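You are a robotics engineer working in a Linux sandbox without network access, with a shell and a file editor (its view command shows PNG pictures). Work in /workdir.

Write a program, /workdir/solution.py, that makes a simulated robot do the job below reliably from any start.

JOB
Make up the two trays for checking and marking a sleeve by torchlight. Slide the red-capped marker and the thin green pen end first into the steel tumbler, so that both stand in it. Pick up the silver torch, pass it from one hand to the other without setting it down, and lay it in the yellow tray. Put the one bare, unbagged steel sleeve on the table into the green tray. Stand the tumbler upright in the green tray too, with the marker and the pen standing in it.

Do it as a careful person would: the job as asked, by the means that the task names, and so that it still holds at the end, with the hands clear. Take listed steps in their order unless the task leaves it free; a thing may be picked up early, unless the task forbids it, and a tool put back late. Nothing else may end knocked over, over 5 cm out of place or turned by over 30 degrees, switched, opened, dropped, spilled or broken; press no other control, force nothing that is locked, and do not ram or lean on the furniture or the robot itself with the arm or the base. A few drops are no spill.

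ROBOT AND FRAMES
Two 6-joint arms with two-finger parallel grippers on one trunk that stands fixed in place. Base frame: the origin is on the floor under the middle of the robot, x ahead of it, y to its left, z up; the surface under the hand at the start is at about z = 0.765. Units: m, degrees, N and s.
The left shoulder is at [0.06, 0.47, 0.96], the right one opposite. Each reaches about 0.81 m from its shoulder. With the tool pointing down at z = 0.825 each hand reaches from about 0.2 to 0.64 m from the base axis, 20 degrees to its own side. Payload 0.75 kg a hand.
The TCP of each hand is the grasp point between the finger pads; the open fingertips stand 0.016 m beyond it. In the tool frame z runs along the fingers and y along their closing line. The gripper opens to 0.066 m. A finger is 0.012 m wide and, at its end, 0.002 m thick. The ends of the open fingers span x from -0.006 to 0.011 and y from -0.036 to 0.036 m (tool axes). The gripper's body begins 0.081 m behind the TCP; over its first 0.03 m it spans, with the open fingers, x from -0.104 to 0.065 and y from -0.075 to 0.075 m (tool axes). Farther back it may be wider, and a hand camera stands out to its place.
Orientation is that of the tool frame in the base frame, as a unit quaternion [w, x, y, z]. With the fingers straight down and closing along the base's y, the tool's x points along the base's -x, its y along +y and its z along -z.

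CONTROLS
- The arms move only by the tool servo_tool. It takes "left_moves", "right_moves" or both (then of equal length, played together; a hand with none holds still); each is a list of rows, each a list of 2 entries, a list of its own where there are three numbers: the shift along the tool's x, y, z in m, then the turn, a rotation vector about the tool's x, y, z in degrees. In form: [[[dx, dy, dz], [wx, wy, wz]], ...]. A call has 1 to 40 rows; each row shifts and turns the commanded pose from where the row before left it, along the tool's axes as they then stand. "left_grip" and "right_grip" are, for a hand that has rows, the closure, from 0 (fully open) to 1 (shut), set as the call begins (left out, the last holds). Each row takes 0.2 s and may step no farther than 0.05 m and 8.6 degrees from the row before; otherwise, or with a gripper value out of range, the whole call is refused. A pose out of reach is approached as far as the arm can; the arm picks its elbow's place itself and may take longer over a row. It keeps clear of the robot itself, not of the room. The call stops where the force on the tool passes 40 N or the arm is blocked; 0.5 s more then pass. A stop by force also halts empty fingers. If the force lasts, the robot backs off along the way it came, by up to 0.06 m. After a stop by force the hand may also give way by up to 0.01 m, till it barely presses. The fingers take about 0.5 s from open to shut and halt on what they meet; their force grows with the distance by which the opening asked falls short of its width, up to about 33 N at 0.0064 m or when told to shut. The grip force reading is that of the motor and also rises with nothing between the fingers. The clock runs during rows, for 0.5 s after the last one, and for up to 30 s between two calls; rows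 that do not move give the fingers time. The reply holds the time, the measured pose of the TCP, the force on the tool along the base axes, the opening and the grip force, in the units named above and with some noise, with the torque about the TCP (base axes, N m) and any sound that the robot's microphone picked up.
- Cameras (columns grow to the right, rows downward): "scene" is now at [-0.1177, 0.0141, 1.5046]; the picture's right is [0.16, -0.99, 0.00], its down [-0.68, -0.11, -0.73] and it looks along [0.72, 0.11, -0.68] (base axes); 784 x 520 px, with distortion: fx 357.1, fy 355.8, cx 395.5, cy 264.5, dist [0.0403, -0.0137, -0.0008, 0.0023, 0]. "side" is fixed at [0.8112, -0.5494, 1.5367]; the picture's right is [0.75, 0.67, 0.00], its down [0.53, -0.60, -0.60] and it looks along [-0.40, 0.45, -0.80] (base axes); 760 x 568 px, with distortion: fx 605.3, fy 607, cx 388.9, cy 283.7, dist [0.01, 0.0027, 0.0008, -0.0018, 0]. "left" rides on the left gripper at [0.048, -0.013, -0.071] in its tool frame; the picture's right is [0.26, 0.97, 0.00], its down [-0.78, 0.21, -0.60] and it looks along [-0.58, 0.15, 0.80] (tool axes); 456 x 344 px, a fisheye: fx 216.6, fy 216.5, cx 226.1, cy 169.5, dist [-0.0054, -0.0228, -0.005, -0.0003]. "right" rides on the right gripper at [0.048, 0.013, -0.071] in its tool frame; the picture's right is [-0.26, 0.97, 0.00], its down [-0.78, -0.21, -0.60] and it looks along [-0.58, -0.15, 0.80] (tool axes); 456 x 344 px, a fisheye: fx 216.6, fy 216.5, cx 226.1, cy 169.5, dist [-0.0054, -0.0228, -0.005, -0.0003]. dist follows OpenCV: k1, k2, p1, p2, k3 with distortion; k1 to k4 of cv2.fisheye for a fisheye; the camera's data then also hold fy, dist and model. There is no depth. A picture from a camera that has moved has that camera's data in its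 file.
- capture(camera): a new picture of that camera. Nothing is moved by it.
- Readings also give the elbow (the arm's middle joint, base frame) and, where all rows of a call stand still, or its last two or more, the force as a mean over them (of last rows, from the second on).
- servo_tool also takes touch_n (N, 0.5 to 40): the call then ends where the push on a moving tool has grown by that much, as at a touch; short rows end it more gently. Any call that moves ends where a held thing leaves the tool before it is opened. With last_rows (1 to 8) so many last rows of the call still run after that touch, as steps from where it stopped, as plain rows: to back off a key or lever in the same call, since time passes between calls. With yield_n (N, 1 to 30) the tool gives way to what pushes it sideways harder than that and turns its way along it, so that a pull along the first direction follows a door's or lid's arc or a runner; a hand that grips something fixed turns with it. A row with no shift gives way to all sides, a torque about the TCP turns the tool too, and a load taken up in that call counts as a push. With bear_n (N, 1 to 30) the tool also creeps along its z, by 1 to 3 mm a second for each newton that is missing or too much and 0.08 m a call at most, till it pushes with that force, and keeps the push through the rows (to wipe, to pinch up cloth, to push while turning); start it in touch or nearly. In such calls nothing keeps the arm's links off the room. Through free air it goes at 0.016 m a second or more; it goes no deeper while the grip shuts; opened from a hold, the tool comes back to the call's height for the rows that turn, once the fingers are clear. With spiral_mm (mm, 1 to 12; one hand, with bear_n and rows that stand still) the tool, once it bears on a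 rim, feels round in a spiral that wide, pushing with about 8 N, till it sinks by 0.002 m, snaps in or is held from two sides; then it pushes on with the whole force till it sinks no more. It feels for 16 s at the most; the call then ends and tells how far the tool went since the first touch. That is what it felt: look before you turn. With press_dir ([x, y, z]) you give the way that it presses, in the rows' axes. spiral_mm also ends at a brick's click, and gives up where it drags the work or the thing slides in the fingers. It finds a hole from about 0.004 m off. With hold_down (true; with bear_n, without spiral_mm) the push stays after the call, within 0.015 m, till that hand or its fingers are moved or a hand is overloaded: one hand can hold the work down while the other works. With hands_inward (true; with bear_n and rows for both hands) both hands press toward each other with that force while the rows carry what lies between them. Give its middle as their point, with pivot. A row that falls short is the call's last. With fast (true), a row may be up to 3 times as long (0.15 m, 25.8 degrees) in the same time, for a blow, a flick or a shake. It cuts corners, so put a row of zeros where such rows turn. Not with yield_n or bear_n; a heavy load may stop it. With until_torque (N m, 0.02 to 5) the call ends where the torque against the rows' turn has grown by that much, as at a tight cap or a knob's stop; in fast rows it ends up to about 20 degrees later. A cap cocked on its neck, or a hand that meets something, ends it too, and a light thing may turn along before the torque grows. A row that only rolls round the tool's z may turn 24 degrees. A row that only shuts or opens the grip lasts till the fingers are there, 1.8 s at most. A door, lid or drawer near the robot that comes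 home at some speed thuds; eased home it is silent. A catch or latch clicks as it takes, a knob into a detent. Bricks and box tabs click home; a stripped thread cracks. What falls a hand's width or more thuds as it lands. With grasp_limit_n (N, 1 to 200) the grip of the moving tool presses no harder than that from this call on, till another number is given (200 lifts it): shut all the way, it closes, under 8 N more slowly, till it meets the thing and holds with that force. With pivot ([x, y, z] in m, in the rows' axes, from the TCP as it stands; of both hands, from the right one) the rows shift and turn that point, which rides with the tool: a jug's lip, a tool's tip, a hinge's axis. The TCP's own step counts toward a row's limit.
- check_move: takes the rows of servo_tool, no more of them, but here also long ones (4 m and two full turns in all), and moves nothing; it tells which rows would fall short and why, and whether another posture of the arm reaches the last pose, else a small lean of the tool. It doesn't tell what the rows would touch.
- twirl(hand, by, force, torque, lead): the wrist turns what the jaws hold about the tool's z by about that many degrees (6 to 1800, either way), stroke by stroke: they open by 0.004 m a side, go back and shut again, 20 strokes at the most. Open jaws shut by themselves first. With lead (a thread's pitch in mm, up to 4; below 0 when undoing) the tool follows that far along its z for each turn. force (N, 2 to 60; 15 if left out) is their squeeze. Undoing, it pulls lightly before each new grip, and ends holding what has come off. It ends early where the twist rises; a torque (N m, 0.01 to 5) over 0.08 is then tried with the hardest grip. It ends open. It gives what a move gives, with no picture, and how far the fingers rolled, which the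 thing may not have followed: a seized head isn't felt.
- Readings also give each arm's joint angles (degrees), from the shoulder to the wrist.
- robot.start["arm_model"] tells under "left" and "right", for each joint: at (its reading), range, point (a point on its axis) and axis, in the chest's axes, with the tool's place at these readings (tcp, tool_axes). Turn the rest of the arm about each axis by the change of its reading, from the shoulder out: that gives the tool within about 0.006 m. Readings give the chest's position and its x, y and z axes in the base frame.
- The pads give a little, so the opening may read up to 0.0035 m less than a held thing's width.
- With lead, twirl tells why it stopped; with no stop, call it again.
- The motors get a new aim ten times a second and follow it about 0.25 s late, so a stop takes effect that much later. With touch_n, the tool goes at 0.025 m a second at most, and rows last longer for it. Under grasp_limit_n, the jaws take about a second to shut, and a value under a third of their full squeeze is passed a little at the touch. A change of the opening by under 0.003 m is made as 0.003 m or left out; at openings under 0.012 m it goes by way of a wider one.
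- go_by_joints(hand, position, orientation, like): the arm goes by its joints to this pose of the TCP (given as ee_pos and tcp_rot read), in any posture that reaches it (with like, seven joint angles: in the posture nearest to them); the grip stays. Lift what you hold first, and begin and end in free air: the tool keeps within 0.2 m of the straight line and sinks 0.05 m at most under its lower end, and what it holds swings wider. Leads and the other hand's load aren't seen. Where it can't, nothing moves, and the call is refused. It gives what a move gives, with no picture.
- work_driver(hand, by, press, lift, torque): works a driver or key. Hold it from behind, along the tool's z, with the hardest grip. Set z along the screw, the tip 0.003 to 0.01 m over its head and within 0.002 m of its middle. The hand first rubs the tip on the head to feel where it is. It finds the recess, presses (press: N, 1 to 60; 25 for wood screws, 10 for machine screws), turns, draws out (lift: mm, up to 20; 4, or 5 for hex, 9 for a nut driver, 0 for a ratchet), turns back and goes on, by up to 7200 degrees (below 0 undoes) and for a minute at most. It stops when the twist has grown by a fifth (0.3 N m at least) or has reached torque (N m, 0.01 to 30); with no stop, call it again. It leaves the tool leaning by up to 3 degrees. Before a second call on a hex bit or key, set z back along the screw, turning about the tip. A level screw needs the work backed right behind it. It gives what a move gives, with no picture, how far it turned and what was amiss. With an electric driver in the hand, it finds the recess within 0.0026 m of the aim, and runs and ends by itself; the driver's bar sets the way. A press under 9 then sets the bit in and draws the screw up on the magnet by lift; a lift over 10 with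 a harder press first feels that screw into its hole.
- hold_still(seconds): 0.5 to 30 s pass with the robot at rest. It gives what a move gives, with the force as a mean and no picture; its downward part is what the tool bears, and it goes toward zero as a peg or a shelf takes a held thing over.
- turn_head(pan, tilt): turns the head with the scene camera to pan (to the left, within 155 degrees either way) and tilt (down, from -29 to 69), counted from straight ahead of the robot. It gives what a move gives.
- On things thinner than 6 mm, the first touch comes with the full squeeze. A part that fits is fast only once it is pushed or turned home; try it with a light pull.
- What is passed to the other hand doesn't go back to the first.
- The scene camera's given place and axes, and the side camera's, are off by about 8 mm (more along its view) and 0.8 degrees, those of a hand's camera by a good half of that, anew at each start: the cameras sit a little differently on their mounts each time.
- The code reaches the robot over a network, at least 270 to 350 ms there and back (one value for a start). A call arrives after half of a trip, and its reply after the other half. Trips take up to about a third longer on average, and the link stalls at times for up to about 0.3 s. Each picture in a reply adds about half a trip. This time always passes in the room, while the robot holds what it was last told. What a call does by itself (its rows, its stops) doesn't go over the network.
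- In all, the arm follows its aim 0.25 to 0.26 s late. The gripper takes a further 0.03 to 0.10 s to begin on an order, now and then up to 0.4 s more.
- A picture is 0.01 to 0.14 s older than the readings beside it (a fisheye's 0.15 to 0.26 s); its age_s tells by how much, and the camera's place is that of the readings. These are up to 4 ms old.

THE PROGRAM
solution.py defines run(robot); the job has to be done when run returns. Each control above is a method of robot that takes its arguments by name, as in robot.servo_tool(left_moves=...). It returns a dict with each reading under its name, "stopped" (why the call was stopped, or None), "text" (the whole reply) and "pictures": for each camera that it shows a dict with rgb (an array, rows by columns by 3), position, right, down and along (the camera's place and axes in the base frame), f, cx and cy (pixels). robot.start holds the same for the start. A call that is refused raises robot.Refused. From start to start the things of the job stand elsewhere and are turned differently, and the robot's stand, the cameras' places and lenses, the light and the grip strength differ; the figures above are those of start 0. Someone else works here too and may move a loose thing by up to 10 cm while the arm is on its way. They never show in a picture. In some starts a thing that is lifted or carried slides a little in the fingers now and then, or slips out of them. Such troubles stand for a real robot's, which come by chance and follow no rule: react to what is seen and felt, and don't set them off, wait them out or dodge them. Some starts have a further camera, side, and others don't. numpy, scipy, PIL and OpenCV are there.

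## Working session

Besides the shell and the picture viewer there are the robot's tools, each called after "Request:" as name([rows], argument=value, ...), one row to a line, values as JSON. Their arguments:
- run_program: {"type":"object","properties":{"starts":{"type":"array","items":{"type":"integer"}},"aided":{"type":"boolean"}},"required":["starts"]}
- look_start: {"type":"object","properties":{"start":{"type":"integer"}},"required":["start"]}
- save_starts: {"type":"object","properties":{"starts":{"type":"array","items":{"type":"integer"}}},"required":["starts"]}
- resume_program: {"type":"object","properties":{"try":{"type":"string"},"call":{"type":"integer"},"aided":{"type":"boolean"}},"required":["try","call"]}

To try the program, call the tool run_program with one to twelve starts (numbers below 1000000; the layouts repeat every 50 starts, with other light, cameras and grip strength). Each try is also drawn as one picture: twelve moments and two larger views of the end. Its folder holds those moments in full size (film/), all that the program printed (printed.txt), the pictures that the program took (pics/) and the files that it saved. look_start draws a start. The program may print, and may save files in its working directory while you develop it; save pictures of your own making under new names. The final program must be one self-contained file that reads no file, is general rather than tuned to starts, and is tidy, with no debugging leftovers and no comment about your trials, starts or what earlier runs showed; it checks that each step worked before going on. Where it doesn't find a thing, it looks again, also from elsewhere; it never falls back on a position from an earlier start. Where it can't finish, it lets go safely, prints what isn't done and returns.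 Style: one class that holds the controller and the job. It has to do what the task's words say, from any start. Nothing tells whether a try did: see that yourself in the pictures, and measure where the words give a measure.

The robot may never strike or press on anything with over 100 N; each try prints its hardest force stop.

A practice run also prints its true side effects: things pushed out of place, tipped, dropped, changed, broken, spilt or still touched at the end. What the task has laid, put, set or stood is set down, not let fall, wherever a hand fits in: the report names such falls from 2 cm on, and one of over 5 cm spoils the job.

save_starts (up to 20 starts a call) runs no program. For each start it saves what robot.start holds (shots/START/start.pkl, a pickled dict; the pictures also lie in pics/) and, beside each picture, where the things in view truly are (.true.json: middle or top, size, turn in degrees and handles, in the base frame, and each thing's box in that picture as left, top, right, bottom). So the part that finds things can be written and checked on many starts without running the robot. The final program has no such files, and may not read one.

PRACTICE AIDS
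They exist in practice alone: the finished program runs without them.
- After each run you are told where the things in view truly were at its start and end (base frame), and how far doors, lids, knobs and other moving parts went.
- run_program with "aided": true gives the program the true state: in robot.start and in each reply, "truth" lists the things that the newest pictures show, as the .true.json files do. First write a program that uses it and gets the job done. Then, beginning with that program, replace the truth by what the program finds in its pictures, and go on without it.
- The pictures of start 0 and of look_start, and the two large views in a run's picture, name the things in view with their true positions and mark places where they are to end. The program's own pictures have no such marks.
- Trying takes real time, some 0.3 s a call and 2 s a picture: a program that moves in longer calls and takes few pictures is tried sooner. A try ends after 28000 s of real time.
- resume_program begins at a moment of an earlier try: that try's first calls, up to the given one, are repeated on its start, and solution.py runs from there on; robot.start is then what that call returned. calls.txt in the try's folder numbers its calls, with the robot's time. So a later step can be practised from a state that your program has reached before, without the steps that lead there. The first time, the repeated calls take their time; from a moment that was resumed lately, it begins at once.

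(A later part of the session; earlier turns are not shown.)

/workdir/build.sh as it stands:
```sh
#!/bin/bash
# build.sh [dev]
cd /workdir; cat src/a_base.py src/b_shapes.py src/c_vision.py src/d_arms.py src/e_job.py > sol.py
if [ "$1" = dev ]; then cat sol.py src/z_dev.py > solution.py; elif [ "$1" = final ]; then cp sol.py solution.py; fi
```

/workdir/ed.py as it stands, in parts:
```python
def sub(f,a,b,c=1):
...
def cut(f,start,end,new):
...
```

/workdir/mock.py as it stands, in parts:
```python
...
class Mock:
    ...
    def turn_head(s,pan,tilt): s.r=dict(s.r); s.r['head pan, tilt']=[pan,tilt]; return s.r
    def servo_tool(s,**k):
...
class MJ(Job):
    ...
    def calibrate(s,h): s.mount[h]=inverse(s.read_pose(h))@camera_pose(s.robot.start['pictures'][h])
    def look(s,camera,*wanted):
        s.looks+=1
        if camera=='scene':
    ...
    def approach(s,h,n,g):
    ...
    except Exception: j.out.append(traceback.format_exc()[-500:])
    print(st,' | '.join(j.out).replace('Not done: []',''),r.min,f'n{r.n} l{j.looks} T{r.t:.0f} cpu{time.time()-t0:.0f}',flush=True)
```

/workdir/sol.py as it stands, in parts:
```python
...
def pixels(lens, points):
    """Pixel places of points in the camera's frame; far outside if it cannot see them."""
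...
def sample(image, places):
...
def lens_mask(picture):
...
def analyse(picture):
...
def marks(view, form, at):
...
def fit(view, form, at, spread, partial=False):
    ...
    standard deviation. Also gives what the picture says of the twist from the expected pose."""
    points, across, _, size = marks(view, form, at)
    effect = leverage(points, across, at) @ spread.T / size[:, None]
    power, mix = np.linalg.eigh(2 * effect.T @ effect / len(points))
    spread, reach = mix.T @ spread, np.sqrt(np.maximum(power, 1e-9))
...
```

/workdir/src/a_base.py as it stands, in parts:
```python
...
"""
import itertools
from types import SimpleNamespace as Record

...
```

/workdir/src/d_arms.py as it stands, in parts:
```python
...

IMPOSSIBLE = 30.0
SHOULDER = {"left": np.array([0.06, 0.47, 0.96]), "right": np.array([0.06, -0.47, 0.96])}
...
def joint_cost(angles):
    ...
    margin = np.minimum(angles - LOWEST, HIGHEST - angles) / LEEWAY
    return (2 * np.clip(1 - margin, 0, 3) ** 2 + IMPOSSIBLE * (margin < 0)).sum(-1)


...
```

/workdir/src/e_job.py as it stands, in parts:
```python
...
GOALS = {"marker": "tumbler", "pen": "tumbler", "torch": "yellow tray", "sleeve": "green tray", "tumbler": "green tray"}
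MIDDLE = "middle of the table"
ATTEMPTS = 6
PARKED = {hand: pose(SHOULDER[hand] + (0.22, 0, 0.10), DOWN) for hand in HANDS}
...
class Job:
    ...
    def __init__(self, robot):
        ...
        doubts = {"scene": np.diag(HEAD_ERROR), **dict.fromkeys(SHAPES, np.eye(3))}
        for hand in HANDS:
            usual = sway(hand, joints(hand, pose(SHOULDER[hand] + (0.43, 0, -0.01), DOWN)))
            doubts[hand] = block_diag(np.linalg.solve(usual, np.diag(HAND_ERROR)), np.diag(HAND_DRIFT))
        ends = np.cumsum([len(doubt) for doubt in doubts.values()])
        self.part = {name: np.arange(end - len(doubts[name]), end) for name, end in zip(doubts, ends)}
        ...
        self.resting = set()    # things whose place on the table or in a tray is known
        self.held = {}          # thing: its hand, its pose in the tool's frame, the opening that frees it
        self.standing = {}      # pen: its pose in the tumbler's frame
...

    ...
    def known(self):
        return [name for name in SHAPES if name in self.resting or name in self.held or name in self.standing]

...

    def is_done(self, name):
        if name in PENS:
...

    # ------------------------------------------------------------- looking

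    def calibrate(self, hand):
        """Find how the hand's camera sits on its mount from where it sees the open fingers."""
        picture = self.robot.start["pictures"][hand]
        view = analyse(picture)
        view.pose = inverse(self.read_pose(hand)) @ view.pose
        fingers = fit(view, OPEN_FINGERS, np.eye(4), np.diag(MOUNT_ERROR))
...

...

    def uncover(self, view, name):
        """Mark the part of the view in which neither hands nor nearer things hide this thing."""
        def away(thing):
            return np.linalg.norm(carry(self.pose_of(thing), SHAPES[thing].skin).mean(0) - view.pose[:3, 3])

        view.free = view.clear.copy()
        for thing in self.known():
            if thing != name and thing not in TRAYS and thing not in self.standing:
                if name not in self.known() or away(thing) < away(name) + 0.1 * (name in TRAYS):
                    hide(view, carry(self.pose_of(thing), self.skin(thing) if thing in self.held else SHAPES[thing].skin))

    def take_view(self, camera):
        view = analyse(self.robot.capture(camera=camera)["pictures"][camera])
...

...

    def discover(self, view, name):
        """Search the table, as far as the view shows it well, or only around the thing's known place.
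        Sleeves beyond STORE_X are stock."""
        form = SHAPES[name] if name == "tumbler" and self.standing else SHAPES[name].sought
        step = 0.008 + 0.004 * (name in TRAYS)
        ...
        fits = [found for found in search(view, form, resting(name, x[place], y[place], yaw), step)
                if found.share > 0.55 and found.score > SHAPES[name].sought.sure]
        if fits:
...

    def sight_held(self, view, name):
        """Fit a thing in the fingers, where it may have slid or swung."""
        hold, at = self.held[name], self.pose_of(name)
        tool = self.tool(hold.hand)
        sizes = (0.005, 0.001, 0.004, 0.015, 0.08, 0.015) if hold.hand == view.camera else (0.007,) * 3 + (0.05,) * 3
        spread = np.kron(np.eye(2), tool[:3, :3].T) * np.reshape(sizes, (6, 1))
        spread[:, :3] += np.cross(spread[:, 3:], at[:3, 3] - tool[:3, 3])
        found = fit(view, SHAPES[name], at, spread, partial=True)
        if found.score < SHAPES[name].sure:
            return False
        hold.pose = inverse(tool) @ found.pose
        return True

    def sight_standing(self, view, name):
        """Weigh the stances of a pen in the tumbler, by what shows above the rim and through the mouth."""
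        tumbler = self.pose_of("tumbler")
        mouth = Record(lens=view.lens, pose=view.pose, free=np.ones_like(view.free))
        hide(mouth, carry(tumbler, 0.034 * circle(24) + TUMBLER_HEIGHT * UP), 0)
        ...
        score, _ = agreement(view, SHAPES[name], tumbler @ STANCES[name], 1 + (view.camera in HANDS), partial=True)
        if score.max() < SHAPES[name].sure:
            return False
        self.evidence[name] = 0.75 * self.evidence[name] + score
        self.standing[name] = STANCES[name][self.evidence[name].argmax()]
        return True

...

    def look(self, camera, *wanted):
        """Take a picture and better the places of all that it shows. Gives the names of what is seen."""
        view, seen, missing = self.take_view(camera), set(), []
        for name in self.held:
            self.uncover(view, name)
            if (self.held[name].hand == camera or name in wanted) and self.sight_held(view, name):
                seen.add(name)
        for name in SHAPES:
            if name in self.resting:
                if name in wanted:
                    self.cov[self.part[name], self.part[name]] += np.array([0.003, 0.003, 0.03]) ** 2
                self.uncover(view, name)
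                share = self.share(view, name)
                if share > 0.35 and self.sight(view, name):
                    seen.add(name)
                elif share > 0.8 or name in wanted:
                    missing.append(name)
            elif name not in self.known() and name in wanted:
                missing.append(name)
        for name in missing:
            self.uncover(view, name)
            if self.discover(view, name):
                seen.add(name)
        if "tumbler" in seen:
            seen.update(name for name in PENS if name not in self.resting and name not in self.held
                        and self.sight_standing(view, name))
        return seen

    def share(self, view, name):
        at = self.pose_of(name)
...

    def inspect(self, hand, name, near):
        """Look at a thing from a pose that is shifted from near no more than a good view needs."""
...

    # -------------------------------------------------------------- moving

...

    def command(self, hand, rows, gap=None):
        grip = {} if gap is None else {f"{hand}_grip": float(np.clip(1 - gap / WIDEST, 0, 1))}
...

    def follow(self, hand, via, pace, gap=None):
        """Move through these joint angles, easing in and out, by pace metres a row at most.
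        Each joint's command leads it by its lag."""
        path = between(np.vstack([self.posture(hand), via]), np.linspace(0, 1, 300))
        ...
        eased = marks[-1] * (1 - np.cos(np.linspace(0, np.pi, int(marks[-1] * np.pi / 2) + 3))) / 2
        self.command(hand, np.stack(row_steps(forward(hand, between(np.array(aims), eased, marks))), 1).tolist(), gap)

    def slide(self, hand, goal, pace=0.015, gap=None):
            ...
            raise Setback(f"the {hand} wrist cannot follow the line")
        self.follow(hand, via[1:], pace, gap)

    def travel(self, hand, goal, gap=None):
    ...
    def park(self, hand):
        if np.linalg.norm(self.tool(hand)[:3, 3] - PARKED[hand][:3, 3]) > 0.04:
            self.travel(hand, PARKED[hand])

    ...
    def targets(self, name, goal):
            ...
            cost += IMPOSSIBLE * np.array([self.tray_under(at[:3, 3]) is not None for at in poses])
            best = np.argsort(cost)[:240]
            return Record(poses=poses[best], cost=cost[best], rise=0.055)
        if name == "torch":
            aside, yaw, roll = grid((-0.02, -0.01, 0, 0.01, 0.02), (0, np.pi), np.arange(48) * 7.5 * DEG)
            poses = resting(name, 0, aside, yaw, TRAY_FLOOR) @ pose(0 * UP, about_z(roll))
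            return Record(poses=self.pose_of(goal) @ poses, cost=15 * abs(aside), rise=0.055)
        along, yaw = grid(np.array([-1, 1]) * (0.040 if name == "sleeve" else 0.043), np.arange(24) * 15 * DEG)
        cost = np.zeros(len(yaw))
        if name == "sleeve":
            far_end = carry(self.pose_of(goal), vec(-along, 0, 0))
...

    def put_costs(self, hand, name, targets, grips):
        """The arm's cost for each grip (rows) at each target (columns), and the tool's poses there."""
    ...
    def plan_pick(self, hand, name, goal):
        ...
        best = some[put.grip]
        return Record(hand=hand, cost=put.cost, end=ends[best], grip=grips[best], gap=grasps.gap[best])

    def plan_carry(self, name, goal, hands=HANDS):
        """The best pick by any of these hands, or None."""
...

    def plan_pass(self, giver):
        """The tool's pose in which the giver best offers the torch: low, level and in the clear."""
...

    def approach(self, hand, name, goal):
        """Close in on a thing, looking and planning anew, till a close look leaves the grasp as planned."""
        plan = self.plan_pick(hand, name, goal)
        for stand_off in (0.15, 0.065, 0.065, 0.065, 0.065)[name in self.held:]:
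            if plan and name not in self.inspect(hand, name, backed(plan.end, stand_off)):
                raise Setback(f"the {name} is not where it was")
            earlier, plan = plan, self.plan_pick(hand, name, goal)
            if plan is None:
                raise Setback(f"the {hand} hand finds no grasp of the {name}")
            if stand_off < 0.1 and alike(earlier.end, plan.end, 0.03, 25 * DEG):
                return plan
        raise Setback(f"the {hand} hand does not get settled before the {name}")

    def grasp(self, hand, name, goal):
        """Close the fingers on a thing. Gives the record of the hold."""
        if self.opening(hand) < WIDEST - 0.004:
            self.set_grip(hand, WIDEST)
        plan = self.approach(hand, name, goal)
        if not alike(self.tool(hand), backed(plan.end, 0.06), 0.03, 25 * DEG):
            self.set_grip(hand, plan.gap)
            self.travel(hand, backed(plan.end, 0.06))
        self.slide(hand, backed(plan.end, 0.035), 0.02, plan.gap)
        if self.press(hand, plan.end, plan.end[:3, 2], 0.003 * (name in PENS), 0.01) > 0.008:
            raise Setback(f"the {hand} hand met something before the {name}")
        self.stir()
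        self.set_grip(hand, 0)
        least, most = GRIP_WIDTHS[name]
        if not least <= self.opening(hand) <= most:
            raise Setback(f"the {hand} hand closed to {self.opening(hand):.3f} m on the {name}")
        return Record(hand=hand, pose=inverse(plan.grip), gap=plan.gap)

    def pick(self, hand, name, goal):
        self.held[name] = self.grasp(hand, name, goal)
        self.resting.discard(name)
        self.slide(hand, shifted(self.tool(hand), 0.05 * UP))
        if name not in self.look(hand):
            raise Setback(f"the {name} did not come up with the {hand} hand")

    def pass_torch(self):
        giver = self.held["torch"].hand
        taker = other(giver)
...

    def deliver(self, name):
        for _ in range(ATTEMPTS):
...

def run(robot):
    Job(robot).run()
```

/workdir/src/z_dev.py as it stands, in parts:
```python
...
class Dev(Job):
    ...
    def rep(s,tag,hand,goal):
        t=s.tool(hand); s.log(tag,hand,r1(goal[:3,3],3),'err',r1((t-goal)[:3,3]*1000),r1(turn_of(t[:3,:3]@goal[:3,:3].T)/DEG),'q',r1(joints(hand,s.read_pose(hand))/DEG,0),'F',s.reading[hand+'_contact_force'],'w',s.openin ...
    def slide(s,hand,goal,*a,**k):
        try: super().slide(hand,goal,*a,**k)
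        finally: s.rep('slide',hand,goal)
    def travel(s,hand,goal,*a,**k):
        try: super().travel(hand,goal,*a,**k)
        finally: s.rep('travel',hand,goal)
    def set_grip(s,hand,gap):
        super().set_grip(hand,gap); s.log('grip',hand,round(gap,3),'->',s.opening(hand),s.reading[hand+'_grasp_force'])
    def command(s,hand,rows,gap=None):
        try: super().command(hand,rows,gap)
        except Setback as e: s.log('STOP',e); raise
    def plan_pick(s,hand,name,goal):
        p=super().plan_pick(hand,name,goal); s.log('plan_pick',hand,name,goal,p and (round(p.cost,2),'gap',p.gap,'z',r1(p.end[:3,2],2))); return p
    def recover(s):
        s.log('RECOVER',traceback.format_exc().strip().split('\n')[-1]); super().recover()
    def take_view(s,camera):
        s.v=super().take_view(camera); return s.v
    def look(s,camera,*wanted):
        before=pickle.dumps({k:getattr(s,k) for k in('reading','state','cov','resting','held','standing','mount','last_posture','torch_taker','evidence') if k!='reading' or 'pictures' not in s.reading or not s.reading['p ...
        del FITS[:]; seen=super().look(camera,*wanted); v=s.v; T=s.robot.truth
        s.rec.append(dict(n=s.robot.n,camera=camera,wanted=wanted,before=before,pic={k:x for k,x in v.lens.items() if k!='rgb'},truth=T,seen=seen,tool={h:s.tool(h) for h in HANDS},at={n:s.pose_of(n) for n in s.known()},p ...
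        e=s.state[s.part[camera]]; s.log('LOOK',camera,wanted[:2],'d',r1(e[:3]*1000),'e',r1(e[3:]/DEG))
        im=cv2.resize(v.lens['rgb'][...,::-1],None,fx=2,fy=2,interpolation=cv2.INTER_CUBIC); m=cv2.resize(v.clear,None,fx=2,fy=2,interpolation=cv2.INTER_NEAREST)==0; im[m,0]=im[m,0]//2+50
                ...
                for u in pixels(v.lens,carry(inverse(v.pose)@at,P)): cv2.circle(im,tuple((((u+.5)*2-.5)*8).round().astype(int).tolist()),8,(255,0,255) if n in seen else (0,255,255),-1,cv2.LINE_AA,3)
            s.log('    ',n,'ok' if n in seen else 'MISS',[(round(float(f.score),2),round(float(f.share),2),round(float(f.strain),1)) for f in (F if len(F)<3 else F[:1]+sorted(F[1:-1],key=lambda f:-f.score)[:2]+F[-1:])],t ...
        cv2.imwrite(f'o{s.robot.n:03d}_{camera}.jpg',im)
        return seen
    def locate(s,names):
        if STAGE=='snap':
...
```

```bash
cd /workdir && cat > t.py <<'E'
from ed import *
sub('A','import itertools\n','import contextlib\nimport itertools\n')
sub('D','''    return (2 * np.clip(1 - margin, 0, 3) ** 2 + IMPOSSIBLE * (margin < 0)).sum(-1)''',
'''    return (2 * np.clip(1 - margin, 0, 3) ** 2 + 8 * np.clip(1 - 4 * margin, 0, 1) + IMPOSSIBLE * (margin < 0)).sum(-1)''')
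sub('D','IMPOSSIBLE = 30.0','AWKWARD, IMPOSSIBLE = 13.0, 30.0')
sub('J','''MIDDLE = "middle of the table"
ATTEMPTS = 6''','''MIDDLE, ANYWHERE, OTHER_HAND = "middle of the table", "nearest free place", "other hand"
STEPS_A_THING, ROUNDS = 12, 3''')
sub('J','''# thing: its hand, its pose in the tool's frame, the opening that frees it''','''# thing: its hand, its pose in the tool's frame, the opening that frees it, its goals''')
cut('J','    def is_done(self, name):','    # ------------------------------------------------------------- looking','''    def is_in(self, name, goal):
        """Whether all of a thing that is lower than the rim of that tray or tumbler is inside it."""
        skin = carry(inverse(self.pose_of(goal)) @ self.pose_of(name), SHAPES[name].skin)
        low = skin[skin[:, 2] < SHAPES[goal].walls[-1, 0] - 0.01, :2]
        return bool(np.all(abs(low) < np.add(TRAY_RIM, 0.003) if goal in TRAYS else np.hypot(*low.T) < 0.042))

    def is_done(self, name):
        goal = GOALS[name]
        if name in PENS:
            return name in self.standing
        if not ({name, goal} <= self.resting and self.is_in(name, goal)):
            return False
        if name == "sleeve":
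            leaves_room = abs((inverse(self.pose_of(goal)) @ self.pose_of(name))[0, 3]) > 0.02
            return leaves_room or self.is_done("tumbler")
        return name != "torch" or self.torch_taker is not None

''')
cut('J','    def uncover(self','    def take_view','''    def uncover(self, view, name):
        """Mark the part of the view in which neither hands nor nearer things hide this thing."""
        def away(thing):
            return np.linalg.norm(carry(self.pose_of(thing), SHAPES[thing].skin).mean(0) - view.pose[:3, 3])

        placed = [*self.resting, *self.held]
        view.free = view.clear.copy()
        for thing in placed:
            if thing not in (name, *TRAYS) and (name not in placed or away(thing) < away(name) + 0.1 * (name in TRAYS)):
                hide(view, carry(self.pose_of(thing), self.skin(thing) if thing in self.held else SHAPES[thing].skin))

''')
sub('J','''    def discover(self, view, name):
        """Search the table, as far as the view shows it well, or only around the thing's known place.
        Sleeves beyond STORE_X are stock."""
''','''    def discover(self, view, name, rival=0.0):
        """Search the table, as far as the view shows it well, or only around the thing's known place.
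        A find has to agree better than the rival. Sleeves beyond STORE_X are stock."""
        self.uncover(view, name)
''')
sub('J','found.score > SHAPES[name].sought.sure]','found.score > max(SHAPES[name].sought.sure, rival)]')
cut('J','    def sight_held(self','    def sight_standing','''    def sight_held(self, view, name):
        """Fit a thing in the fingers, where it may have slid or swung, mostly by little."""
        at, tool = self.pose_of(name), self.tool(view.camera)
        fits = []
        for leeway in (1, 3):
            sizes = 0.005 * leeway, 0.001, 0.003 * leeway, 0.015, 0.08 * leeway, 0.015
            spread = np.kron(np.eye(2), tool[:3, :3].T) * np.reshape(sizes, (6, 1))
            spread[:, :3] += np.cross(spread[:, 3:], at[:3, 3] - tool[:3, 3])
            fits.append(fit(view, SHAPES[name], at, spread, partial=True))
            fits[-1].score -= 0.04 * (leeway - 1)
        found = max(fits, key=lambda found: found.score)
        if found.score > SHAPES[name].sure:
            self.held[name].pose = inverse(tool) @ found.pose
        return found.score > SHAPES[name].sure

''')
sub('J','''through the mouth."""
        tumbler =''','''through the mouth.
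        Gives the best agreement, or 0 if the pen does not show."""
        tumbler =''')
sub('J','''        if score.max() < SHAPES[name].sure:
            return False''','''        if score.max() < SHAPES[name].sure:
            return 0''')
sub('J','''self.evidence[name].argmax()]
        return True''','''self.evidence[name].argmax()]
        return score.max()''')
cut('J','    def look(self, camera','    def share(self','''    def look(self, camera, *wanted):
        """Take a picture and better the places of all that it shows. Gives the names of what is seen."""
        view, seen, missing = self.take_view(camera), set(), []
        for name, hold in self.held.items():
            self.uncover(view, name)
            if self.sight_held(view, name) if hold.hand == camera else name in wanted and self.sight(view, name):
                seen.add(name)
        for name in SHAPES:
            if name in self.resting:
                if name in wanted:
                    self.cov[self.part[name], self.part[name]] += np.array([0.003, 0.003, 0.03]) ** 2
                self.uncover(view, name)
                share = self.share(view, name)
                if share > 0.35 and self.sight(view, name):
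                    seen.add(name)
                elif share > 0.8 or name in wanted:
                    missing.append(name)
            elif name in wanted and name not in (*self.held, *PENS):
                missing.append(name)
        seen.update([name for name in missing if self.discover(view, name)])
        for name in PENS:
            if name not in (*self.resting, *self.held):
                stands = "tumbler" in seen and self.sight_standing(view, name)
                if name in wanted and self.discover(view, name, stands) or stands:
                    seen.add(name)
        return seen

''')
cut('J','    def inspect(self','    # -------------------------------------------------------------- moving','''    def inspect(self, hand, name, near, *also):
        """Look at a thing from a pose that differs from near no more than a good view needs, and
        from a second one if it or the things also wanted do not show. Gives the names of what is seen."""
        steps = np.arange(-3, 4) * 0.04
        x, y, z, pitch = grid(steps, steps, steps[1:-1], DEG * np.array([-20, 0, 20, 40]))
        poses = shifted(near, vec(x, y, z)) @ pose(0 * UP, about_y(pitch))
        lens, load = self.robot.start["pictures"][hand], self.load(hand)
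        blank = Record(lens=lens, pose=self.mount[hand], free=lens_mask(lens))
        for side in (-1, 1):
            hide(blank, finger_points(side, self.opening(hand)), 8)
        if load:
            hide(blank, carry(self.held[load].pose, self.skin(load)), 8)
        points = carry(inverse(poses @ self.mount[hand]) @ self.pose_of(name), self.skin(name))
        hidden = 1 - sample(blank.free, pixels(lens, points)).mean(1)
        far = np.maximum(np.linalg.norm(points.mean(1), axis=1) - 0.27, 0)
        arm = joint_cost(self.angles(hand, poses))
        costs = (8 * np.sqrt(x * x + y * y + z * z) + 1.2 * abs(pitch) + 6 * hidden + 10 * far
                 + 0.3 * arm + IMPOSSIBLE * (arm > IMPOSSIBLE))
        seen = set()
        for _ in range(2):
            best, _ = cheapest(costs, lambda some: self.passing_cost(hand, poses[some]), 40)
            if best is None or {name, *also} <= seen:
                break
            self.travel(hand, poses[best])
            seen |= self.look(hand, name, *also)
            costs += 4 * (np.linalg.norm((poses - poses[best])[:, :3, 3], axis=1) < 0.07)
        return seen

    def overlook(self, name):
        """Look down on the place of a thing with the nearer hand. Gives the names of what is seen."""
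        place = self.pose_of(name)[:3, 3]
        hand = "left" if place[1] > 0 else "right"
        x, y, _ = place - SHOULDER[hand]
        axes = about_z(np.arctan2(y, x))
        self.park(other(hand))
        near = pose(SHOULDER[hand] + axes @ (min(np.hypot(x, y) - 0.06, 0.46), 0, 0), axes @ DOWN)
        return self.inspect(hand, "tumbler" if name in self.standing else name, near, name)

    def look_round(self, names, pan, tilt):
        """Look with the head, past the parked hands. Gives the names of what is seen."""
        for hand in HANDS:
            self.park(hand)
        if np.abs(np.subtract(self.reading["head pan, tilt"], (pan, tilt))).max() > 1:
            self.reading = self.robot.turn_head(pan=pan, tilt=tilt)
            self.cov[self.part["scene"], self.part["scene"]] += (HEAD_ERROR / 2) ** 2
        return self.look("scene", *names)

    def locate(self, *names):
        """See where these things are: with the head; with a hand where they were; then all over
        the table with the head and the hands. Gives the set of those that are not found."""
        lost = set(names) - self.look_round(names, *HEAD_VIEWS[0])
        for name in self.known():
            if name in lost:
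                lost -= self.overlook(name)
        if "tumbler" not in lost:
            self.resting -= lost
        for pan, tilt in HEAD_VIEWS:
            if lost:
                lost -= self.look_round(lost, pan, tilt)
        for hand, swing in itertools.product(HANDS, (55, 25, -5)):
            if lost:
                self.park(other(hand))
                axes = about_z(swing * DEG * (1 if hand == "right" else -1))
                self.travel(hand, pose(SHOULDER[hand] + axes @ (0.38, 0, 0.05), axes @ DOWN))
                lost -= self.look(hand, *lost)
        return lost

''')
sub('J','''        if "tumbler" not in lost:
            self.resting -= lost
''','''        self.resting -= lost
''')
sub('J','''        return [name for name in SHAPES if name in self.resting or name in self.held or name in self.standing]''',
'''        placed = {*self.resting, *self.held}
        return [name for name in SHAPES if name in placed or name in self.standing and "tumbler" in placed]''')
cut('J','    def command(self','    def follow(self','''    def command(self, hand, aims, gap=None):
        """Send the rows that lead the commanded pose through these joint angles."""
        rows = np.stack(row_steps(forward(hand, aims)), 1).round(6).tolist()
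        grip = {} if gap is None else {f"{hand}_grip": float(np.clip(1 - gap / WIDEST, 0, 1))}
        for first in range(0, len(rows), 40):
            try:
                self.reading = self.robot.servo_tool(**{f"{hand}_moves": rows[first:first + 40]}, **grip)
            except self.robot.Refused as refusal:
                raise Setback(f"a move of the {hand} hand was refused: {refusal}") from refusal
            if self.reading["stopped"]:
                self.lag[hand] = (LAG_RISING + LAG_FALLING) / 2
                if "left the tool" in self.reading["stopped"]:
                    self.held.pop(self.load(hand), None)
                raise Setback(f"the {hand} hand was {self.reading['stopped']}")

    def set_grip(self, hand, gap):
        self.command(hand, np.tile(self.posture(hand), (2, 1)), gap)

''')
sub('J','''        Each joint's command leads it by its lag."""''','''        Each joint's command leads it by its lag. Gives the last command."""''')
sub('J','''        self.command(hand, np.stack(row_steps(forward(hand, between(np.array(aims), eased, marks))), 1).tolist(), gap)
''','''        self.command(hand, between(np.array(aims), eased, marks), gap)
        return aims[-1]
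''')
sub('J','''        self.follow(hand, via[1:], pace, gap)
''','''        return self.follow(hand, via[1:], pace, gap)

    def press(self, hand, goal, way, beyond, pace):
        """Slide to a pose and that far beyond it along the way, then take the push off again.
        Gives how far short of the pose the tool has stayed."""
        aimed = self.slide(hand, shifted(goal, beyond * way), pace)
        short = (goal - self.tool(hand))[:3, 3] @ way
        if short + beyond > 0.003:
            self.command(hand, np.linspace(aimed, self.posture(hand) - self.lag[hand], 4))
        return short
''')
sub('J','''        if np.linalg.norm(self.tool(hand)[:3, 3] - PARKED[hand][:3, 3]) > 0.04:
            self.travel(hand, PARKED[hand])''','''        if not self.is_parked(hand):
            self.travel(hand, PARKED[hand])

    def is_parked(self, hand):
        return alike(self.tool(hand), PARKED[hand], 0.05, 30 * DEG)''')

# ---- planning
sub('J','''            best = np.argsort(cost)[:240]
            return Record(poses=poses[best], cost=cost[best], rise=0.055)
''','''            best = np.argsort(cost)[:240]
            onward = self.onward_cost(name, poses[best]) if name in PENS and "tumbler" in self.resting else 0
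            return Record(poses=poses[best], cost=cost[best] + onward, rise=0.055)
        if goal == ANYWHERE:
            x, y, yaw = grid(np.arange(0.38, 0.64, 0.04), np.arange(-12, 13) * 0.04, np.arange(8) * 45 * DEG)
            poses = pose(vec(x, y, 0), about_z(yaw) @ DOWN) @ self.held[name].pose
            lowest = min(carry(poses[0], SHAPES[name].skin)[:, 2].min(), -TIP_Z)
            return Record(poses=shifted(poses, (TABLE - lowest) * UP), cost=0 * x, rise=0.055)
''')
cut('J','''        along, yaw = grid(np.array([-1, 1]) * (0.040''','    def put_costs','''        side, shift, yaw = grid((-1, 1), (0, 0.009) if name == "tumbler" else (0,), np.arange(24) * 15 * DEG)
        along, cost = side * (0.042 + shift), 150 * shift
        if name == "sleeve":
            far_end = carry(self.pose_of(goal), vec(-along, 0, 0))
            reach = np.min([np.linalg.norm((far_end - at)[:, :2], axis=1) for at in SHOULDER.values()], 0)
            cost = 20 * np.maximum(reach - 0.55, 0)
        return Record(poses=self.pose_of(goal) @ resting(name, along, 0, yaw, TRAY_FLOOR), cost=cost, rise=0.055)

    def onward_cost(self, name, poses):
        """The least cost for an arm of taking a thing from each of these poses to its goal."""
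        grasps, targets = GRASPS[name], self.targets(name, GOALS[name])
        ends = poses[:, None] @ grasps.poses
        stations = np.stack([backed(ends, 0.07), ends], 2)
        costs = [grasps.cost + self.reach_cost(hand, stations) + self.put_costs(hand, name, targets, grasps.poses)[0].min(1)
                 for hand in HANDS]
        return np.minimum(np.min(costs, (0, 2)), 8)

''')
sub('J','''costs[some]) if goal \\
            else Record(grip=0, cost=costs[some[0]])''','''costs[some]) \\
            if goal != OTHER_HAND else Record(grip=0, cost=costs[some[0]])''')
sub('J','''    def plan_carry(self, name, goal, hands=HANDS):''','''    def plan_carry(self, name, goal, hands):''')
sub('J','Record(hand=hand, cost=put.cost, end=ends[best]','Record(hand=hand, name=name, goal=goal, cost=put.cost, end=ends[best]')
sub('J','''    def plan_pass(self''','''    def plan_step(self, name):
        """The next pick for a thing: straight to its goal, or, if that is awkward, first to where
        both hands reach it. For a pen that lies there already, the tumbler is brought nearer."""
        goal, hands, carriers = GOALS[name], HANDS, HANDS
        if name == "torch" and self.torch_taker:
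            hands = carriers = [self.torch_taker]
        elif name == "torch":
            goal, hands = OTHER_HAND, ["left" if self.pose_of(name)[1, 3] > self.pose_of(goal)[1, 3] else "right"]
        direct = self.plan_carry(name, goal, hands)
        if direct and (direct.cost < AWKWARD or name in self.relayed):
            return direct
        if name in PENS and name in self.relayed and "tumbler" not in self.relayed:
            name = "tumbler"
        plan = self.plan_carry(name, MIDDLE, carriers)
        if direct and (plan is None or plan.cost > direct.cost):
            return direct
        if plan is None:
            raise Setback(f"neither hand can take the {name}")
        return plan

    def plan_pass(self''')

# ---- steps
cut('J','    def approach(self','def run(robot):','''    def approach(self, hand, name, goal):
        """Close in on a thing, looking and planning anew, till a close look leaves the grasp as planned."""
        plan = self.plan_pick(hand, name, goal)
        for stand_off in (0.15, 0.065, 0.065, 0.065, 0.065)[name in self.held:]:
            if plan and name not in self.inspect(hand, name, backed(plan.end, stand_off)):
                raise Setback(f"the {name} is not where it was")
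            earlier, plan = plan, self.plan_pick(hand, name, goal)
            if plan is None:
                raise Setback(f"the {hand} hand finds no grasp of the {name}")
            if stand_off < 0.1 and alike(earlier.end, plan.end, 0.03, 25 * DEG):
                return plan
        raise Setback(f"the {hand} hand does not get settled before the {name}")

    def grasp(self, hand, name, goal):
        """Close the fingers of an empty hand on a thing that is to go to the goal."""
        if self.opening(hand) < WIDEST - 0.004:
            self.set_grip(hand, WIDEST)
        plan = self.approach(hand, name, goal)
        if not alike(self.tool(hand), backed(plan.end, 0.06), 0.03, 25 * DEG):
            self.set_grip(hand, plan.gap)
            self.travel(hand, backed(plan.end, 0.06))
        self.slide(hand, backed(plan.end, 0.035), 0.02, plan.gap)
        if self.press(hand, plan.end, plan.end[:3, 2], 0.003 * (name in PENS), 0.01) > 0.008:
            raise Setback(f"the {hand} hand met something before the {name}")
        self.stir()
        self.set_grip(hand, 0)
        least, most = GRIP_WIDTHS[name]
        if not least <= self.opening(hand) <= most:
            raise Setback(f"the {hand} hand closed to {self.opening(hand):.3f} m on the {name}")
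        self.held[name] = Record(hand=hand, pose=inverse(plan.grip), gap=plan.gap, goal=goal, tries=0)
        self.resting.discard(name)

    def check_hold(self, name):
        """Feel and look whether a thing is still in the fingers, and how it sits there."""
        hand = self.held[name].hand
        if self.opening(hand) < GRIP_WIDTHS[name][0]:
            raise Setback(f"the {name} is no longer in the {hand} hand")
        return name in self.look(hand)

    def pick(self, plan):
        self.grasp(plan.hand, plan.name, plan.goal)
        self.slide(plan.hand, shifted(self.tool(plan.hand), 0.05 * UP))
        self.check_hold(plan.name)

    def pass_torch(self):
        giver = self.held["torch"].hand
        self.travel(giver, self.plan_pass(giver))
        self.check_hold("torch")
        self.grasp(other(giver), "torch", GOALS["torch"])
        self.torch_taker = other(giver)
        self.set_grip(giver, WIDEST)
        self.slide(giver, backed(self.tool(giver), 0.07))
        self.park(giver)
        self.check_hold("torch")

    def put(self, name, goal):
        """Set the held thing down at the goal; let go only when it is down and inside."""
        hold = self.held[name]
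        hand = hold.hand

        def plan_now():
            plan = self.plan_put(hand, name, goal, inverse(hold.pose)[None], np.array([hold.gap]), np.zeros(1))
            if plan is None:
                raise Setback(f"the {hand} hand finds no way to set the {name} down")
            return plan, shifted(plan.end, plan.rise * UP)

        plan, above = plan_now()
        for _ in range(3 * (goal in SHAPES)):
            expected = self.pose_of(goal)
            seen = self.inspect(hand, goal, above, name)
            if not {name, goal} <= seen:
                raise Setback(f"the {hand} hand does not see the {goal if name in seen else name}")
            plan, above = plan_now()
            if np.linalg.norm((self.pose_of(goal) - expected)[:3, 3]) < 0.03:
                break
        self.travel(hand, above)
        self.slide(hand, shifted(plan.end, (plan.rise - 0.012) * UP), 0.01)
        if self.press(hand, plan.end, -UP, 0.003 * (name not in PENS), 0.012) > 0.015:
            raise Setback(f"the {name} met something on its way down")
        if goal in SHAPES:
            self.look(hand, goal)
            if not self.is_in(name, goal):
                raise Setback(f"the {name} has come down beside the {goal}")
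        self.release(name, goal)

    def release(self, name, goal):
        at, hold = self.pose_of(name), self.held.pop(name)
        self.stir()
        if goal == "tumbler":
            self.standing[name] = inverse(self.pose_of(goal)) @ at
            apart = (STANCES[name] - self.standing[name])[:, :3]
            self.evidence[name] = -0.3 * np.linalg.norm(apart[..., 2], axis=1) - 3 * np.linalg.norm(apart[..., 3], axis=1)
        else:
            self.note_resting(name, at, 0.005)
        if goal == MIDDLE:
            self.relayed.add(name)
        self.set_grip(hold.hand, hold.gap)
        self.slide(hold.hand, backed(self.tool(hold.hand), 0.07))
        self.set_grip(hold.hand, WIDEST)
        if goal == "tumbler":
            self.overlook(name)

    def carry_on(self, name):
        """Bring a held thing to where it is to go; if that fails twice, set it back on the table."""
        hold = self.held[name]
        hold.tries += 1
        goal = hold.goal if hold.tries <= 2 else MIDDLE if hold.tries == 3 else ANYWHERE
        if hold.tries > 1:
            self.locate(*{goal} & {*SHAPES})
        if goal == OTHER_HAND:
            self.pass_torch()
        elif goal in SHAPES and goal not in self.resting:
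            raise Setback(f"the {goal} is not found")
        else:
            self.put(name, goal)

    def advance(self, name):
        """Take the next step that brings a thing nearer to its goal. True once it is seen there."""
        if self.held:
            return self.carry_on(*self.held)
        lost = self.locate(name, GOALS[name])
        if lost:
            raise Setback(f"the {' and the '.join(lost)} cannot be found")
        return self.is_done(name) or self.pick(self.plan_step(name))

    def recover(self, hand):
        """After a setback: lift what the hand still holds, or else ease the fingers and draw back."""
        name = self.load(hand)
        if name and self.opening(hand) >= GRIP_WIDTHS[name][0]:
            lowest = carry(self.pose_of(name), SHAPES[name].skin)[:, 2].min()
            rise = TABLE + (0.11 if name in PENS else 0.05) - lowest
            if rise > 0.005:
                self.slide(hand, shifted(self.tool(hand), rise * UP))
            return
        self.held.pop(name, None)
        if not self.is_parked(hand):
            self.set_grip(hand, self.opening(hand) + 0.02 * (self.reading[f"{hand}_grasp_force"] > 5))
            self.slide(hand, backed(self.tool(hand), 0.05))

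    def attempt(self, step, *arguments):
        """Gives what the step gives, or None after a setback."""
        try:
            return step(*arguments)
        except Setback as setback:
            print(f"Setback: {setback}.")
        for hand in HANDS:
            with contextlib.suppress(Setback):
                self.recover(hand)
        return None

    def deliver(self, name):
        """Work at a thing till it is seen at its goal or the steps run out; end with empty hands."""
        for _ in range(STEPS_A_THING):
            if self.attempt(self.advance, name):
                return
        for _ in range(STEPS_A_THING):
            if self.held:
                self.attempt(self.carry_on, *self.held)

    def undone(self):
        """Look at everything and name what is not seen at its goal."""
        lost = self.attempt(self.locate, *SHAPES)
        return [name for name in GOALS if lost is None or name in lost or not self.is_done(name)]

    def run(self):
        for hand in HANDS:
            self.calibrate(hand)
            self.attempt(self.draw_in, hand)
        undone = self.undone()
        for _ in range(ROUNDS):
            if undone:
                for name in undone:
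                    self.deliver(name)
                undone = self.undone()
        for hand in HANDS:
            self.attempt(self.park, hand)
        for name in undone:
            print(f"Not done: the {name} is not seen in the {GOALS[name]}.")
        if not undone:
            print("Done: both trays are made up.")


''')
sub('J','''        picture = self.robot.start["pictures"][hand]
        view = analyse(picture)
        view.pose = inverse(self.read_pose(hand)) @ view.pose''','''        view = analyse(self.robot.start["pictures"][hand])
        view.pose = inverse(self.read_pose(hand)) @ view.pose''')
sub('J','''        for hand in HANDS:
            self.calibrate(hand)
            self.attempt(self.draw_in, hand)''','''        for hand in HANDS:
            self.calibrate(hand)
        for hand in HANDS:
            self.attempt(self.draw_in, hand)''')
sub('V','''    points, across, _, size = marks(view, form, at)
    effect = leverage(points, across, at) @ spread.T / size[:, None]
    power, mix = np.linalg.eigh(2 * effect.T @ effect / len(points))''','''    points, across, _, size = marks(view, form, at)
    effect = leverage(points, across, at) @ spread.T / size[:, None]
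    power, mix = np.linalg.eigh(2 * effect.T @ effect / max(len(points), 1))''')

# ---- dev tail
cut('Z','    def slide(s,hand','    def take_view','''    def slide(s,hand,goal,*a,**k):
        try: return super().slide(hand,goal,*a,**k)
        finally: s.rep('slide',hand,goal)
    def travel(s,hand,goal,*a,**k):
        try: super().travel(hand,goal,*a,**k)
        finally: s.rep('travel',hand,goal)
    def press(s,hand,goal,*a):
        r=super().press(hand,goal,*a); s.rep('pressed',hand,goal); return r
    def set_grip(s,hand,gap):
        super().set_grip(hand,gap); s.log('grip',hand,round(gap,3),'->',s.opening(hand),s.reading[hand+'_grasp_force'],'F',s.reading[hand+'_contact_force'])
    def plan_pick(s,hand,name,goal):
        p=super().plan_pick(hand,name,goal); s.log('plan_pick',hand,name,goal,p and (round(float(p.cost),2),'gap',float(p.gap),'z',r1(p.end[:3,2],2),'x',r1(p.end[:3,0],2))); return p
    def attempt(s,step,*a):
        def g(*a):
            try: return step(*a)
            except Setback as e: s.log('RECOVER',e); raise
        return super().attempt(g,*a)
    def sight_standing(s,v,n):
        r=super().sight_standing(v,n); s.st[n]=round(float(r),2); return r
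''')
sub('Z',"del FITS[:]; seen","del FITS[:]; s.st={}; seen")
sub('Z',"e=s.state[s.part[camera]]; s.log('LOOK',camera,wanted[:2],'d',r1(e[:3]*1000),'e',r1(e[3:]/DEG))",
"e=s.state[s.part[camera]] if camera=='scene' else np.r_[(s.tool(camera)-s.read_pose(camera))[:3,3],turn_of(s.tool(camera)[:3,:3]@s.read_pose(camera)[:3,:3].T)]; s.log('LOOK',camera,wanted[:2],'d',r1(e[:3]*1000),'e',r1(e[3:]/DEG))")
sub('Z',"+F[-1:])],txt)","+F[-1:])],s.st.get(n,''),txt)")
cut('Z','    def locate(s,names):','    def deliver','')
sub('Z',"r1(joints(hand,s.read_pose(hand))/DEG,0)","r1(s.posture(hand)/DEG,0)")
sub('mock.py',"""    def look(s,camera,*wanted):
        s.looks+=1""","""    def look(s,camera,*wanted):
        s.looks+=1""")
sub('mock.py',".replace('Not done: []','')",".replace('Done: both trays are made up.','')")
E
python3 t.py && ./build.sh dev && time python3 mock.py "range(40)" 2>&1 | cut -c1-260
```

```text
0 R:mark 1.4 | R:pen 4.1 | L:torc 0.1 | R:torc 3.3 | L:slee 4.2 | R:tumb>M 7.0 | L:tumb 0.4 |  {'q': (10, 2, 'tumbler'), 'room': (2, 'tumbler', 'r', 'park<look_round', '0/28', False)} n108 l46 T310 cpu7
1 R:mark 5.4 | R:pen 3.6 | L:torc 0.2 | R:torc 2.7 | L:slee 1.0 | L:tumb 1.4 |  {'q': (7, 2, 'marker'), 'room': (10, 'pen', 'r', 'put<carry_on', '20/22', True)} n94 l42 T261 cpu6
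2 R:mark>M 4.0 | L:mark 1.1 | L:pen 4.6 | L:torc 0.1 | R:torc 3.5 | L:slee 1.9 | L:tumb 2.7 |  {'q': (5, 1, 'pen'), 'room': (4, 'pen', 'l', 'inspect<overlook', '0/40', False)} n108 l46 T301 cpu6
3 R:mark 1.1 | R:pen 4.4 | L:torc 0.2 | R:torc 2.6 | L:slee 3.8 | R:tumb>M 3.1 | L:tumb 0.4 |  {'q': (12, 1, 'sleeve'), 'room': (4, 'torch', 'r', 'inspect<put', '0/29', True)} n108 l46 T289 cpu7
4 R:mark 1.4 | R:pen 4.0 | L:torc 0.2 | R:torc 2.7 | L:slee 1.0 | L:tumb 2.8 |  {'q': (8, 2, 'tumbler'), 'room': (8, 'pen', 'r', 'put<carry_on', '10/12', True)} n94 l42 T267 cpu5
5 R:mark 3.2 | R:pen 6.2 | L:torc 0.1 | R:torc 3.1 | L:slee 2.9 | L:tumb 4.2 |  {'q': (5, 1, 'pen'), 'room': (15, 'pen', 'r', 'put<carry_on', '21/23', True)} n91 l42 T267 cpu4
6 R:mark 1.2 | R:pen 4.5 | L:torc 0.2 | R:torc 1.8 | L:slee 0.9 | L:tumb 0.8 |  {'q': (8, 2, 'torch'), 'room': (8, 'pen', 'r', 'put<carry_on', '15/16', True)} n97 l43 T276 cpu6
7 R:mark 1.7 | R:pen 4.1 | L:torc 0.6 | R:torc 1.9 | L:slee 2.6 | R:tumb>M 6.9 | L:tumb 1.1 |  {'q': (9, 1, 'marker'), 'room': (10, 'pen', 'r', 'put<carry_on', '20/22', True)} n109 l46 T303 cpu5
8 R:mark 1.4 | R:pen 3.8 | L:torc 0.2 | R:torc 2.6 | L:slee 1.3 | L:tumb 3.2 |  {'q': (9, 1, 'marker'), 'room': (4, 'torch', 'r', 'inspect<put', '0/29', True)} n96 l42 T267 cpu7
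9 R:mark 3.7 | R:pen 6.5 | L:torc 0.1 | R:torc 2.9 | L:slee 1.0 | L:tumb 1.9 |  {'q': (6, 1, 'marker'), 'room': (8, 'pen', 'r', 'put<carry_on', '9/11', True)} n93 l42 T267 cpu6
10 R:mark 1.6 | R:pen 3.6 | L:torc 0.2 | R:torc 2.4 | L:slee 5.1 | L:tumb 1.4 |  {'q': (8, 1, 'pen'), 'room': (2, 'torch', 'r', 'inspect<put', '0/27', True)} n95 l42 T266 cpu4
11 R:mark 1.6 | L:pen 4.1 | L:torc 0.2 | R:torc 2.5 | L:slee 0.5 | L:tumb 2.6 |  {'q': (11, 1, 'marker'), 'room': (2, 'torch', 'r', 'inspect<put', '0/30', True)} n94 l42 T261 cpu7
12 R:mark 3.0 | R:pen 6.6 | L:torc 0.1 | R:torc 2.7 | L:slee 1.0 | L:tumb 4.7 |  {'q': (7, 1, 'marker'), 'room': (13, 'pen', 'r', 'put<carry_on', '18/20', True)} n94 l42 T272 cpu4
13 L:mark 1.8 | R:pen 3.4 | L:torc 0.2 | R:torc 2.4 | L:slee 0.5 | L:tumb 1.3 |  {'q': (5, 1, 'pen'), 'room': (-2, 'pen', 'r', 'put<carry_on', '11/14', True)} n95 l42 T263 cpu4
14 R:mark 2.0 | R:pen 3.9 | L:torc 0.1 | R:torc 2.7 | L:slee 0.7 | L:tumb 4.9 |  {'q': (6, 1, 'pen'), 'room': (10, 'pen', 'r', 'put<carry_on', '20/22', True)} n92 l42 T272 cpu4
15 R:mark 2.7 | L:pen 4.1 | L:torc 0.2 | R:torc 2.4 | L:slee 0.6 | L:tumb 5.5 |  {'q': (9, 1, 'marker'), 'room': (3, 'pen', 'l', 'put<carry_on', '13/15', True)} n94 l42 T267 cpu6
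16 R:mark 2.9 | R:pen 5.5 | L:torc 0.1 | R:torc 2.7 | L:slee 1.6 | L:tumb 4.5 |  {'q': (9, 1, 'pen'), 'room': (8, 'pen', 'r', 'put<carry_on', '10/12', True)} n93 l42 T268 cpu6
17 R:mark 2.6 | L:pen 4.8 | L:torc 0.2 | R:torc 2.7 | L:slee 0.6 | L:tumb 5.8 |  {'q': (9, 1, 'pen'), 'room': (6, 'tumbler', 'l', 'grasp<grasp', '2/3', False)} n91 l42 T260 cpu6
18 R:mark 2.7 | L:pen 5.7 | L:torc 0.2 | R:torc 2.0 | L:slee 0.7 | L:tumb 6.7 |  {'q': (5, 1, 'marker'), 'room': (15, 'tumbler', 'l', 'park<look_round', '0/24', False)} n90 l42 T271 cpu6
19 R:mark 1.1 | R:pen 3.4 | L:torc 0.1 | R:torc 2.9 | L:slee 2.8 | L:tumb 5.5 |  {'q': (9, 2, 'tumbler'), 'room': (10, 'pen', 'r', 'put<carry_on', '20/22', True)} n90 l42 T255 cpu6
20 R:mark 1.5 | R:pen 5.0 | L:torc 0.2 | R:torc 2.1 | L:slee 1.2 | R:tumb>M 6.9 | L:tumb 0.3 |  {'q': (6, 2, 'tumbler'), 'room': (6, 'pen', 'r', 'put<carry_on', '10/12', True)} n108 l46 T295 cpu6
21 R:mark 1.6 | R:pen 4.2 | L:torc 0.1 | R:torc 3.5 | R:slee>M 0.8 | L:slee 5.2 | R:tumb>M 7.6 | L:tumb 3.2 |  {'q': (7, 1, 'pen'), 'room': (11, 'pen', 'r', 'put<carry_on', '14/15', True)} n119 l50 T337 cpu7
22 R:mark 1.6 | R:pen 4.1 | L:torc 0.2 | R:torc 2.0 | L:slee 0.4 | L:tumb 4.3 |  {'q': (12, 1, 'pen'), 'room': (7, 'pen', 'r', 'put<carry_on', '20/22', True)} n94 l43 T270 cpu6
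23 R:mark 1.2 | R:pen 5.3 | L:torc 0.2 | R:torc 2.1 | L:slee 1.1 | R:tumb>M 4.7 | L:tumb 0.5 |  {'q': (8, 1, 'pen'), 'room': (5, 'pen', 'r', 'inspect<overlook', '0/32', False)} n108 l46 T289 cpu6
24 R:mark 2.3 | R:pen 6.2 | L:torc 0.1 | R:torc 2.9 | L:slee 3.5 | L:tumb 4.5 |  {'q': (6, 1, 'pen'), 'room': (9, 'pen', 'r', 'put<carry_on', '11/13', True)} n89 l42 T261 cpu5
25 L:mark 1.4 | L:pen 4.0 | L:torc 0.2 | R:torc 2.5 | L:slee 0.4 | L:tumb 4.7 |  {'q': (5, 2, 'tumbler'), 'room': (-2, 'torch', 'r', 'inspect<put', '0/29', True)} n89 l43 T243 cpu6
26 R:mark 2.2 | R:pen 4.2 | L:torc 0.2 | R:torc 2.7 | L:slee 1.1 | L:tumb 4.6 |  {'q': (4, 1, 'pen'), 'room': (10, 'pen', 'r', 'put<carry_on', '20/22', True)} n90 l42 T271 cpu5
27 R:mark 2.9 | L:pen 3.6 | L:torc 0.2 | R:torc 2.7 | L:slee 0.5 | L:tumb 5.5 |  {'q': (8, 4, 'marker'), 'room': (4, 'pen', 'l', 'put<carry_on', '9/11', True)} n92 l42 T263 cpu5
28 R:mark 1.3 | R:pen 3.8 | L:torc 0.1 | R:torc 3.2 | L:slee 6.1 | R:tumb>M 5.2 | L:tumb 0.9 |  {'q': (10, 1, 'pen'), 'room': (5, 'torch', 'r', 'inspect<put', '0/34', True)} n105 l46 T291 cpu6
29 R:mark 1.7 | R:pen 4.1 | L:torc 0.2 | R:torc 2.8 | L:slee 3.0 | L:tumb 5.3 |  {'q': (7, 2, 'tumbler'), 'room': (8, 'pen', 'r', 'put<carry_on', '11/12', True)} n93 l42 T262 cpu5
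30 R:mark 1.3 | R:pen 4.2 | L:torc 0.2 | R:torc 2.7 | L:slee 0.7 | L:tumb 2.0 |  {'q': (10, 2, 'tumbler'), 'room': (8, 'pen', 'r', 'put<carry_on', '12/13', True)} n92 l42 T261 cpu6
31 R:mark 3.0 | R:pen 3.5 | L:torc 0.8 | R:torc 1.8 | R:slee 3.8 | R:tumb 2.8 |  {'q': (-5, 2, ''), 'room': (3, 'pen', 'r', 'put<carry_on', '10/13', True)} n90 l42 T246 cpu5
32 R:mark 1.7 | R:pen 4.3 | L:torc 0.1 | R:torc 2.7 | L:slee 5.0 | R:tumb>M 7.1 | L:tumb 1.1 |  {'q': (6, 1, 'pen'), 'room': (8, 'pen', 'r', 'put<carry_on', '18/22', True)} n106 l46 T298 cpu5
33 R:mark>M 2.9 | L:mark 1.1 | L:pen 4.7 | L:torc 0.2 | R:torc 4.5 | L:slee 0.5 | L:tumb 1.4 |  {'q': (6, 1, 'pen'), 'room': (7, 'pen', 'l', 'inspect<overlook', '0/31', False)} n104 l46 T283 cpu5
34 R:mark 1.4 | R:pen 3.9 | L:torc 0.2 | R:torc 1.8 | L:slee 7.5 | L:tumb 1.2 |  {'q': (7, 2, 'tumbler'), 'room': (2, 'sleeve', 'l', 'grasp<grasp', '3/4', False)} n99 l42 T278 cpu6
35 R:mark 0.8 | R:pen 3.9 | L:torc 0.1 | R:torc 2.8 | L:slee 1.9 | L:tumb 5.5 |  {'q': (6, 2, 'tumbler'), 'room': (8, 'pen', 'r', 'put<carry_on', '16/17', True)} n91 l42 T260 cpu7
36 R:mark 3.1 | R:pen 3.9 | L:torc 0.2 | R:torc 2.8 | L:slee 1.0 | L:tumb 4.1 |  {'q': (11, 2, 'pen'), 'room': (7, 'pen', 'r', 'put<carry_on', '7/11', True)} n93 l42 T254 cpu8
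37 R:mark 1.5 | R:pen 4.5 | L:torc 0.2 | R:torc 2.2 | L:slee 1.4 | L:tumb 4.6 |  {'q': (10, 2, 'tumbler'), 'room': (10, 'pen', 'r', 'put<carry_on', '10/11', True)} n96 l42 T269 cpu5
38 L:mark 4.6 | L:pen 4.4 | L:torc 0.2 | R:torc 3.8 | L:slee 0.5 | L:tumb 5.4 |  {'q': (6, 1, 'marker'), 'room': (6, 'pen', 'l', 'put<carry_on', '11/13', True)} n87 l42 T253 cpu4
39 L:mark 2.3 | L:pen 3.8 | L:torc 1.7 | R:torc 5.5 | L:slee 0.4 | L:tumb 2.2 |  {'q': (6, 1, 'torch'), 'room': (8, 'pen', 'l', 'put<carry_on', '18/22', True)} n92 l43 T258 cpu6
real	3m49.186s
user	3m45.584s
sys	0m3.948s
```

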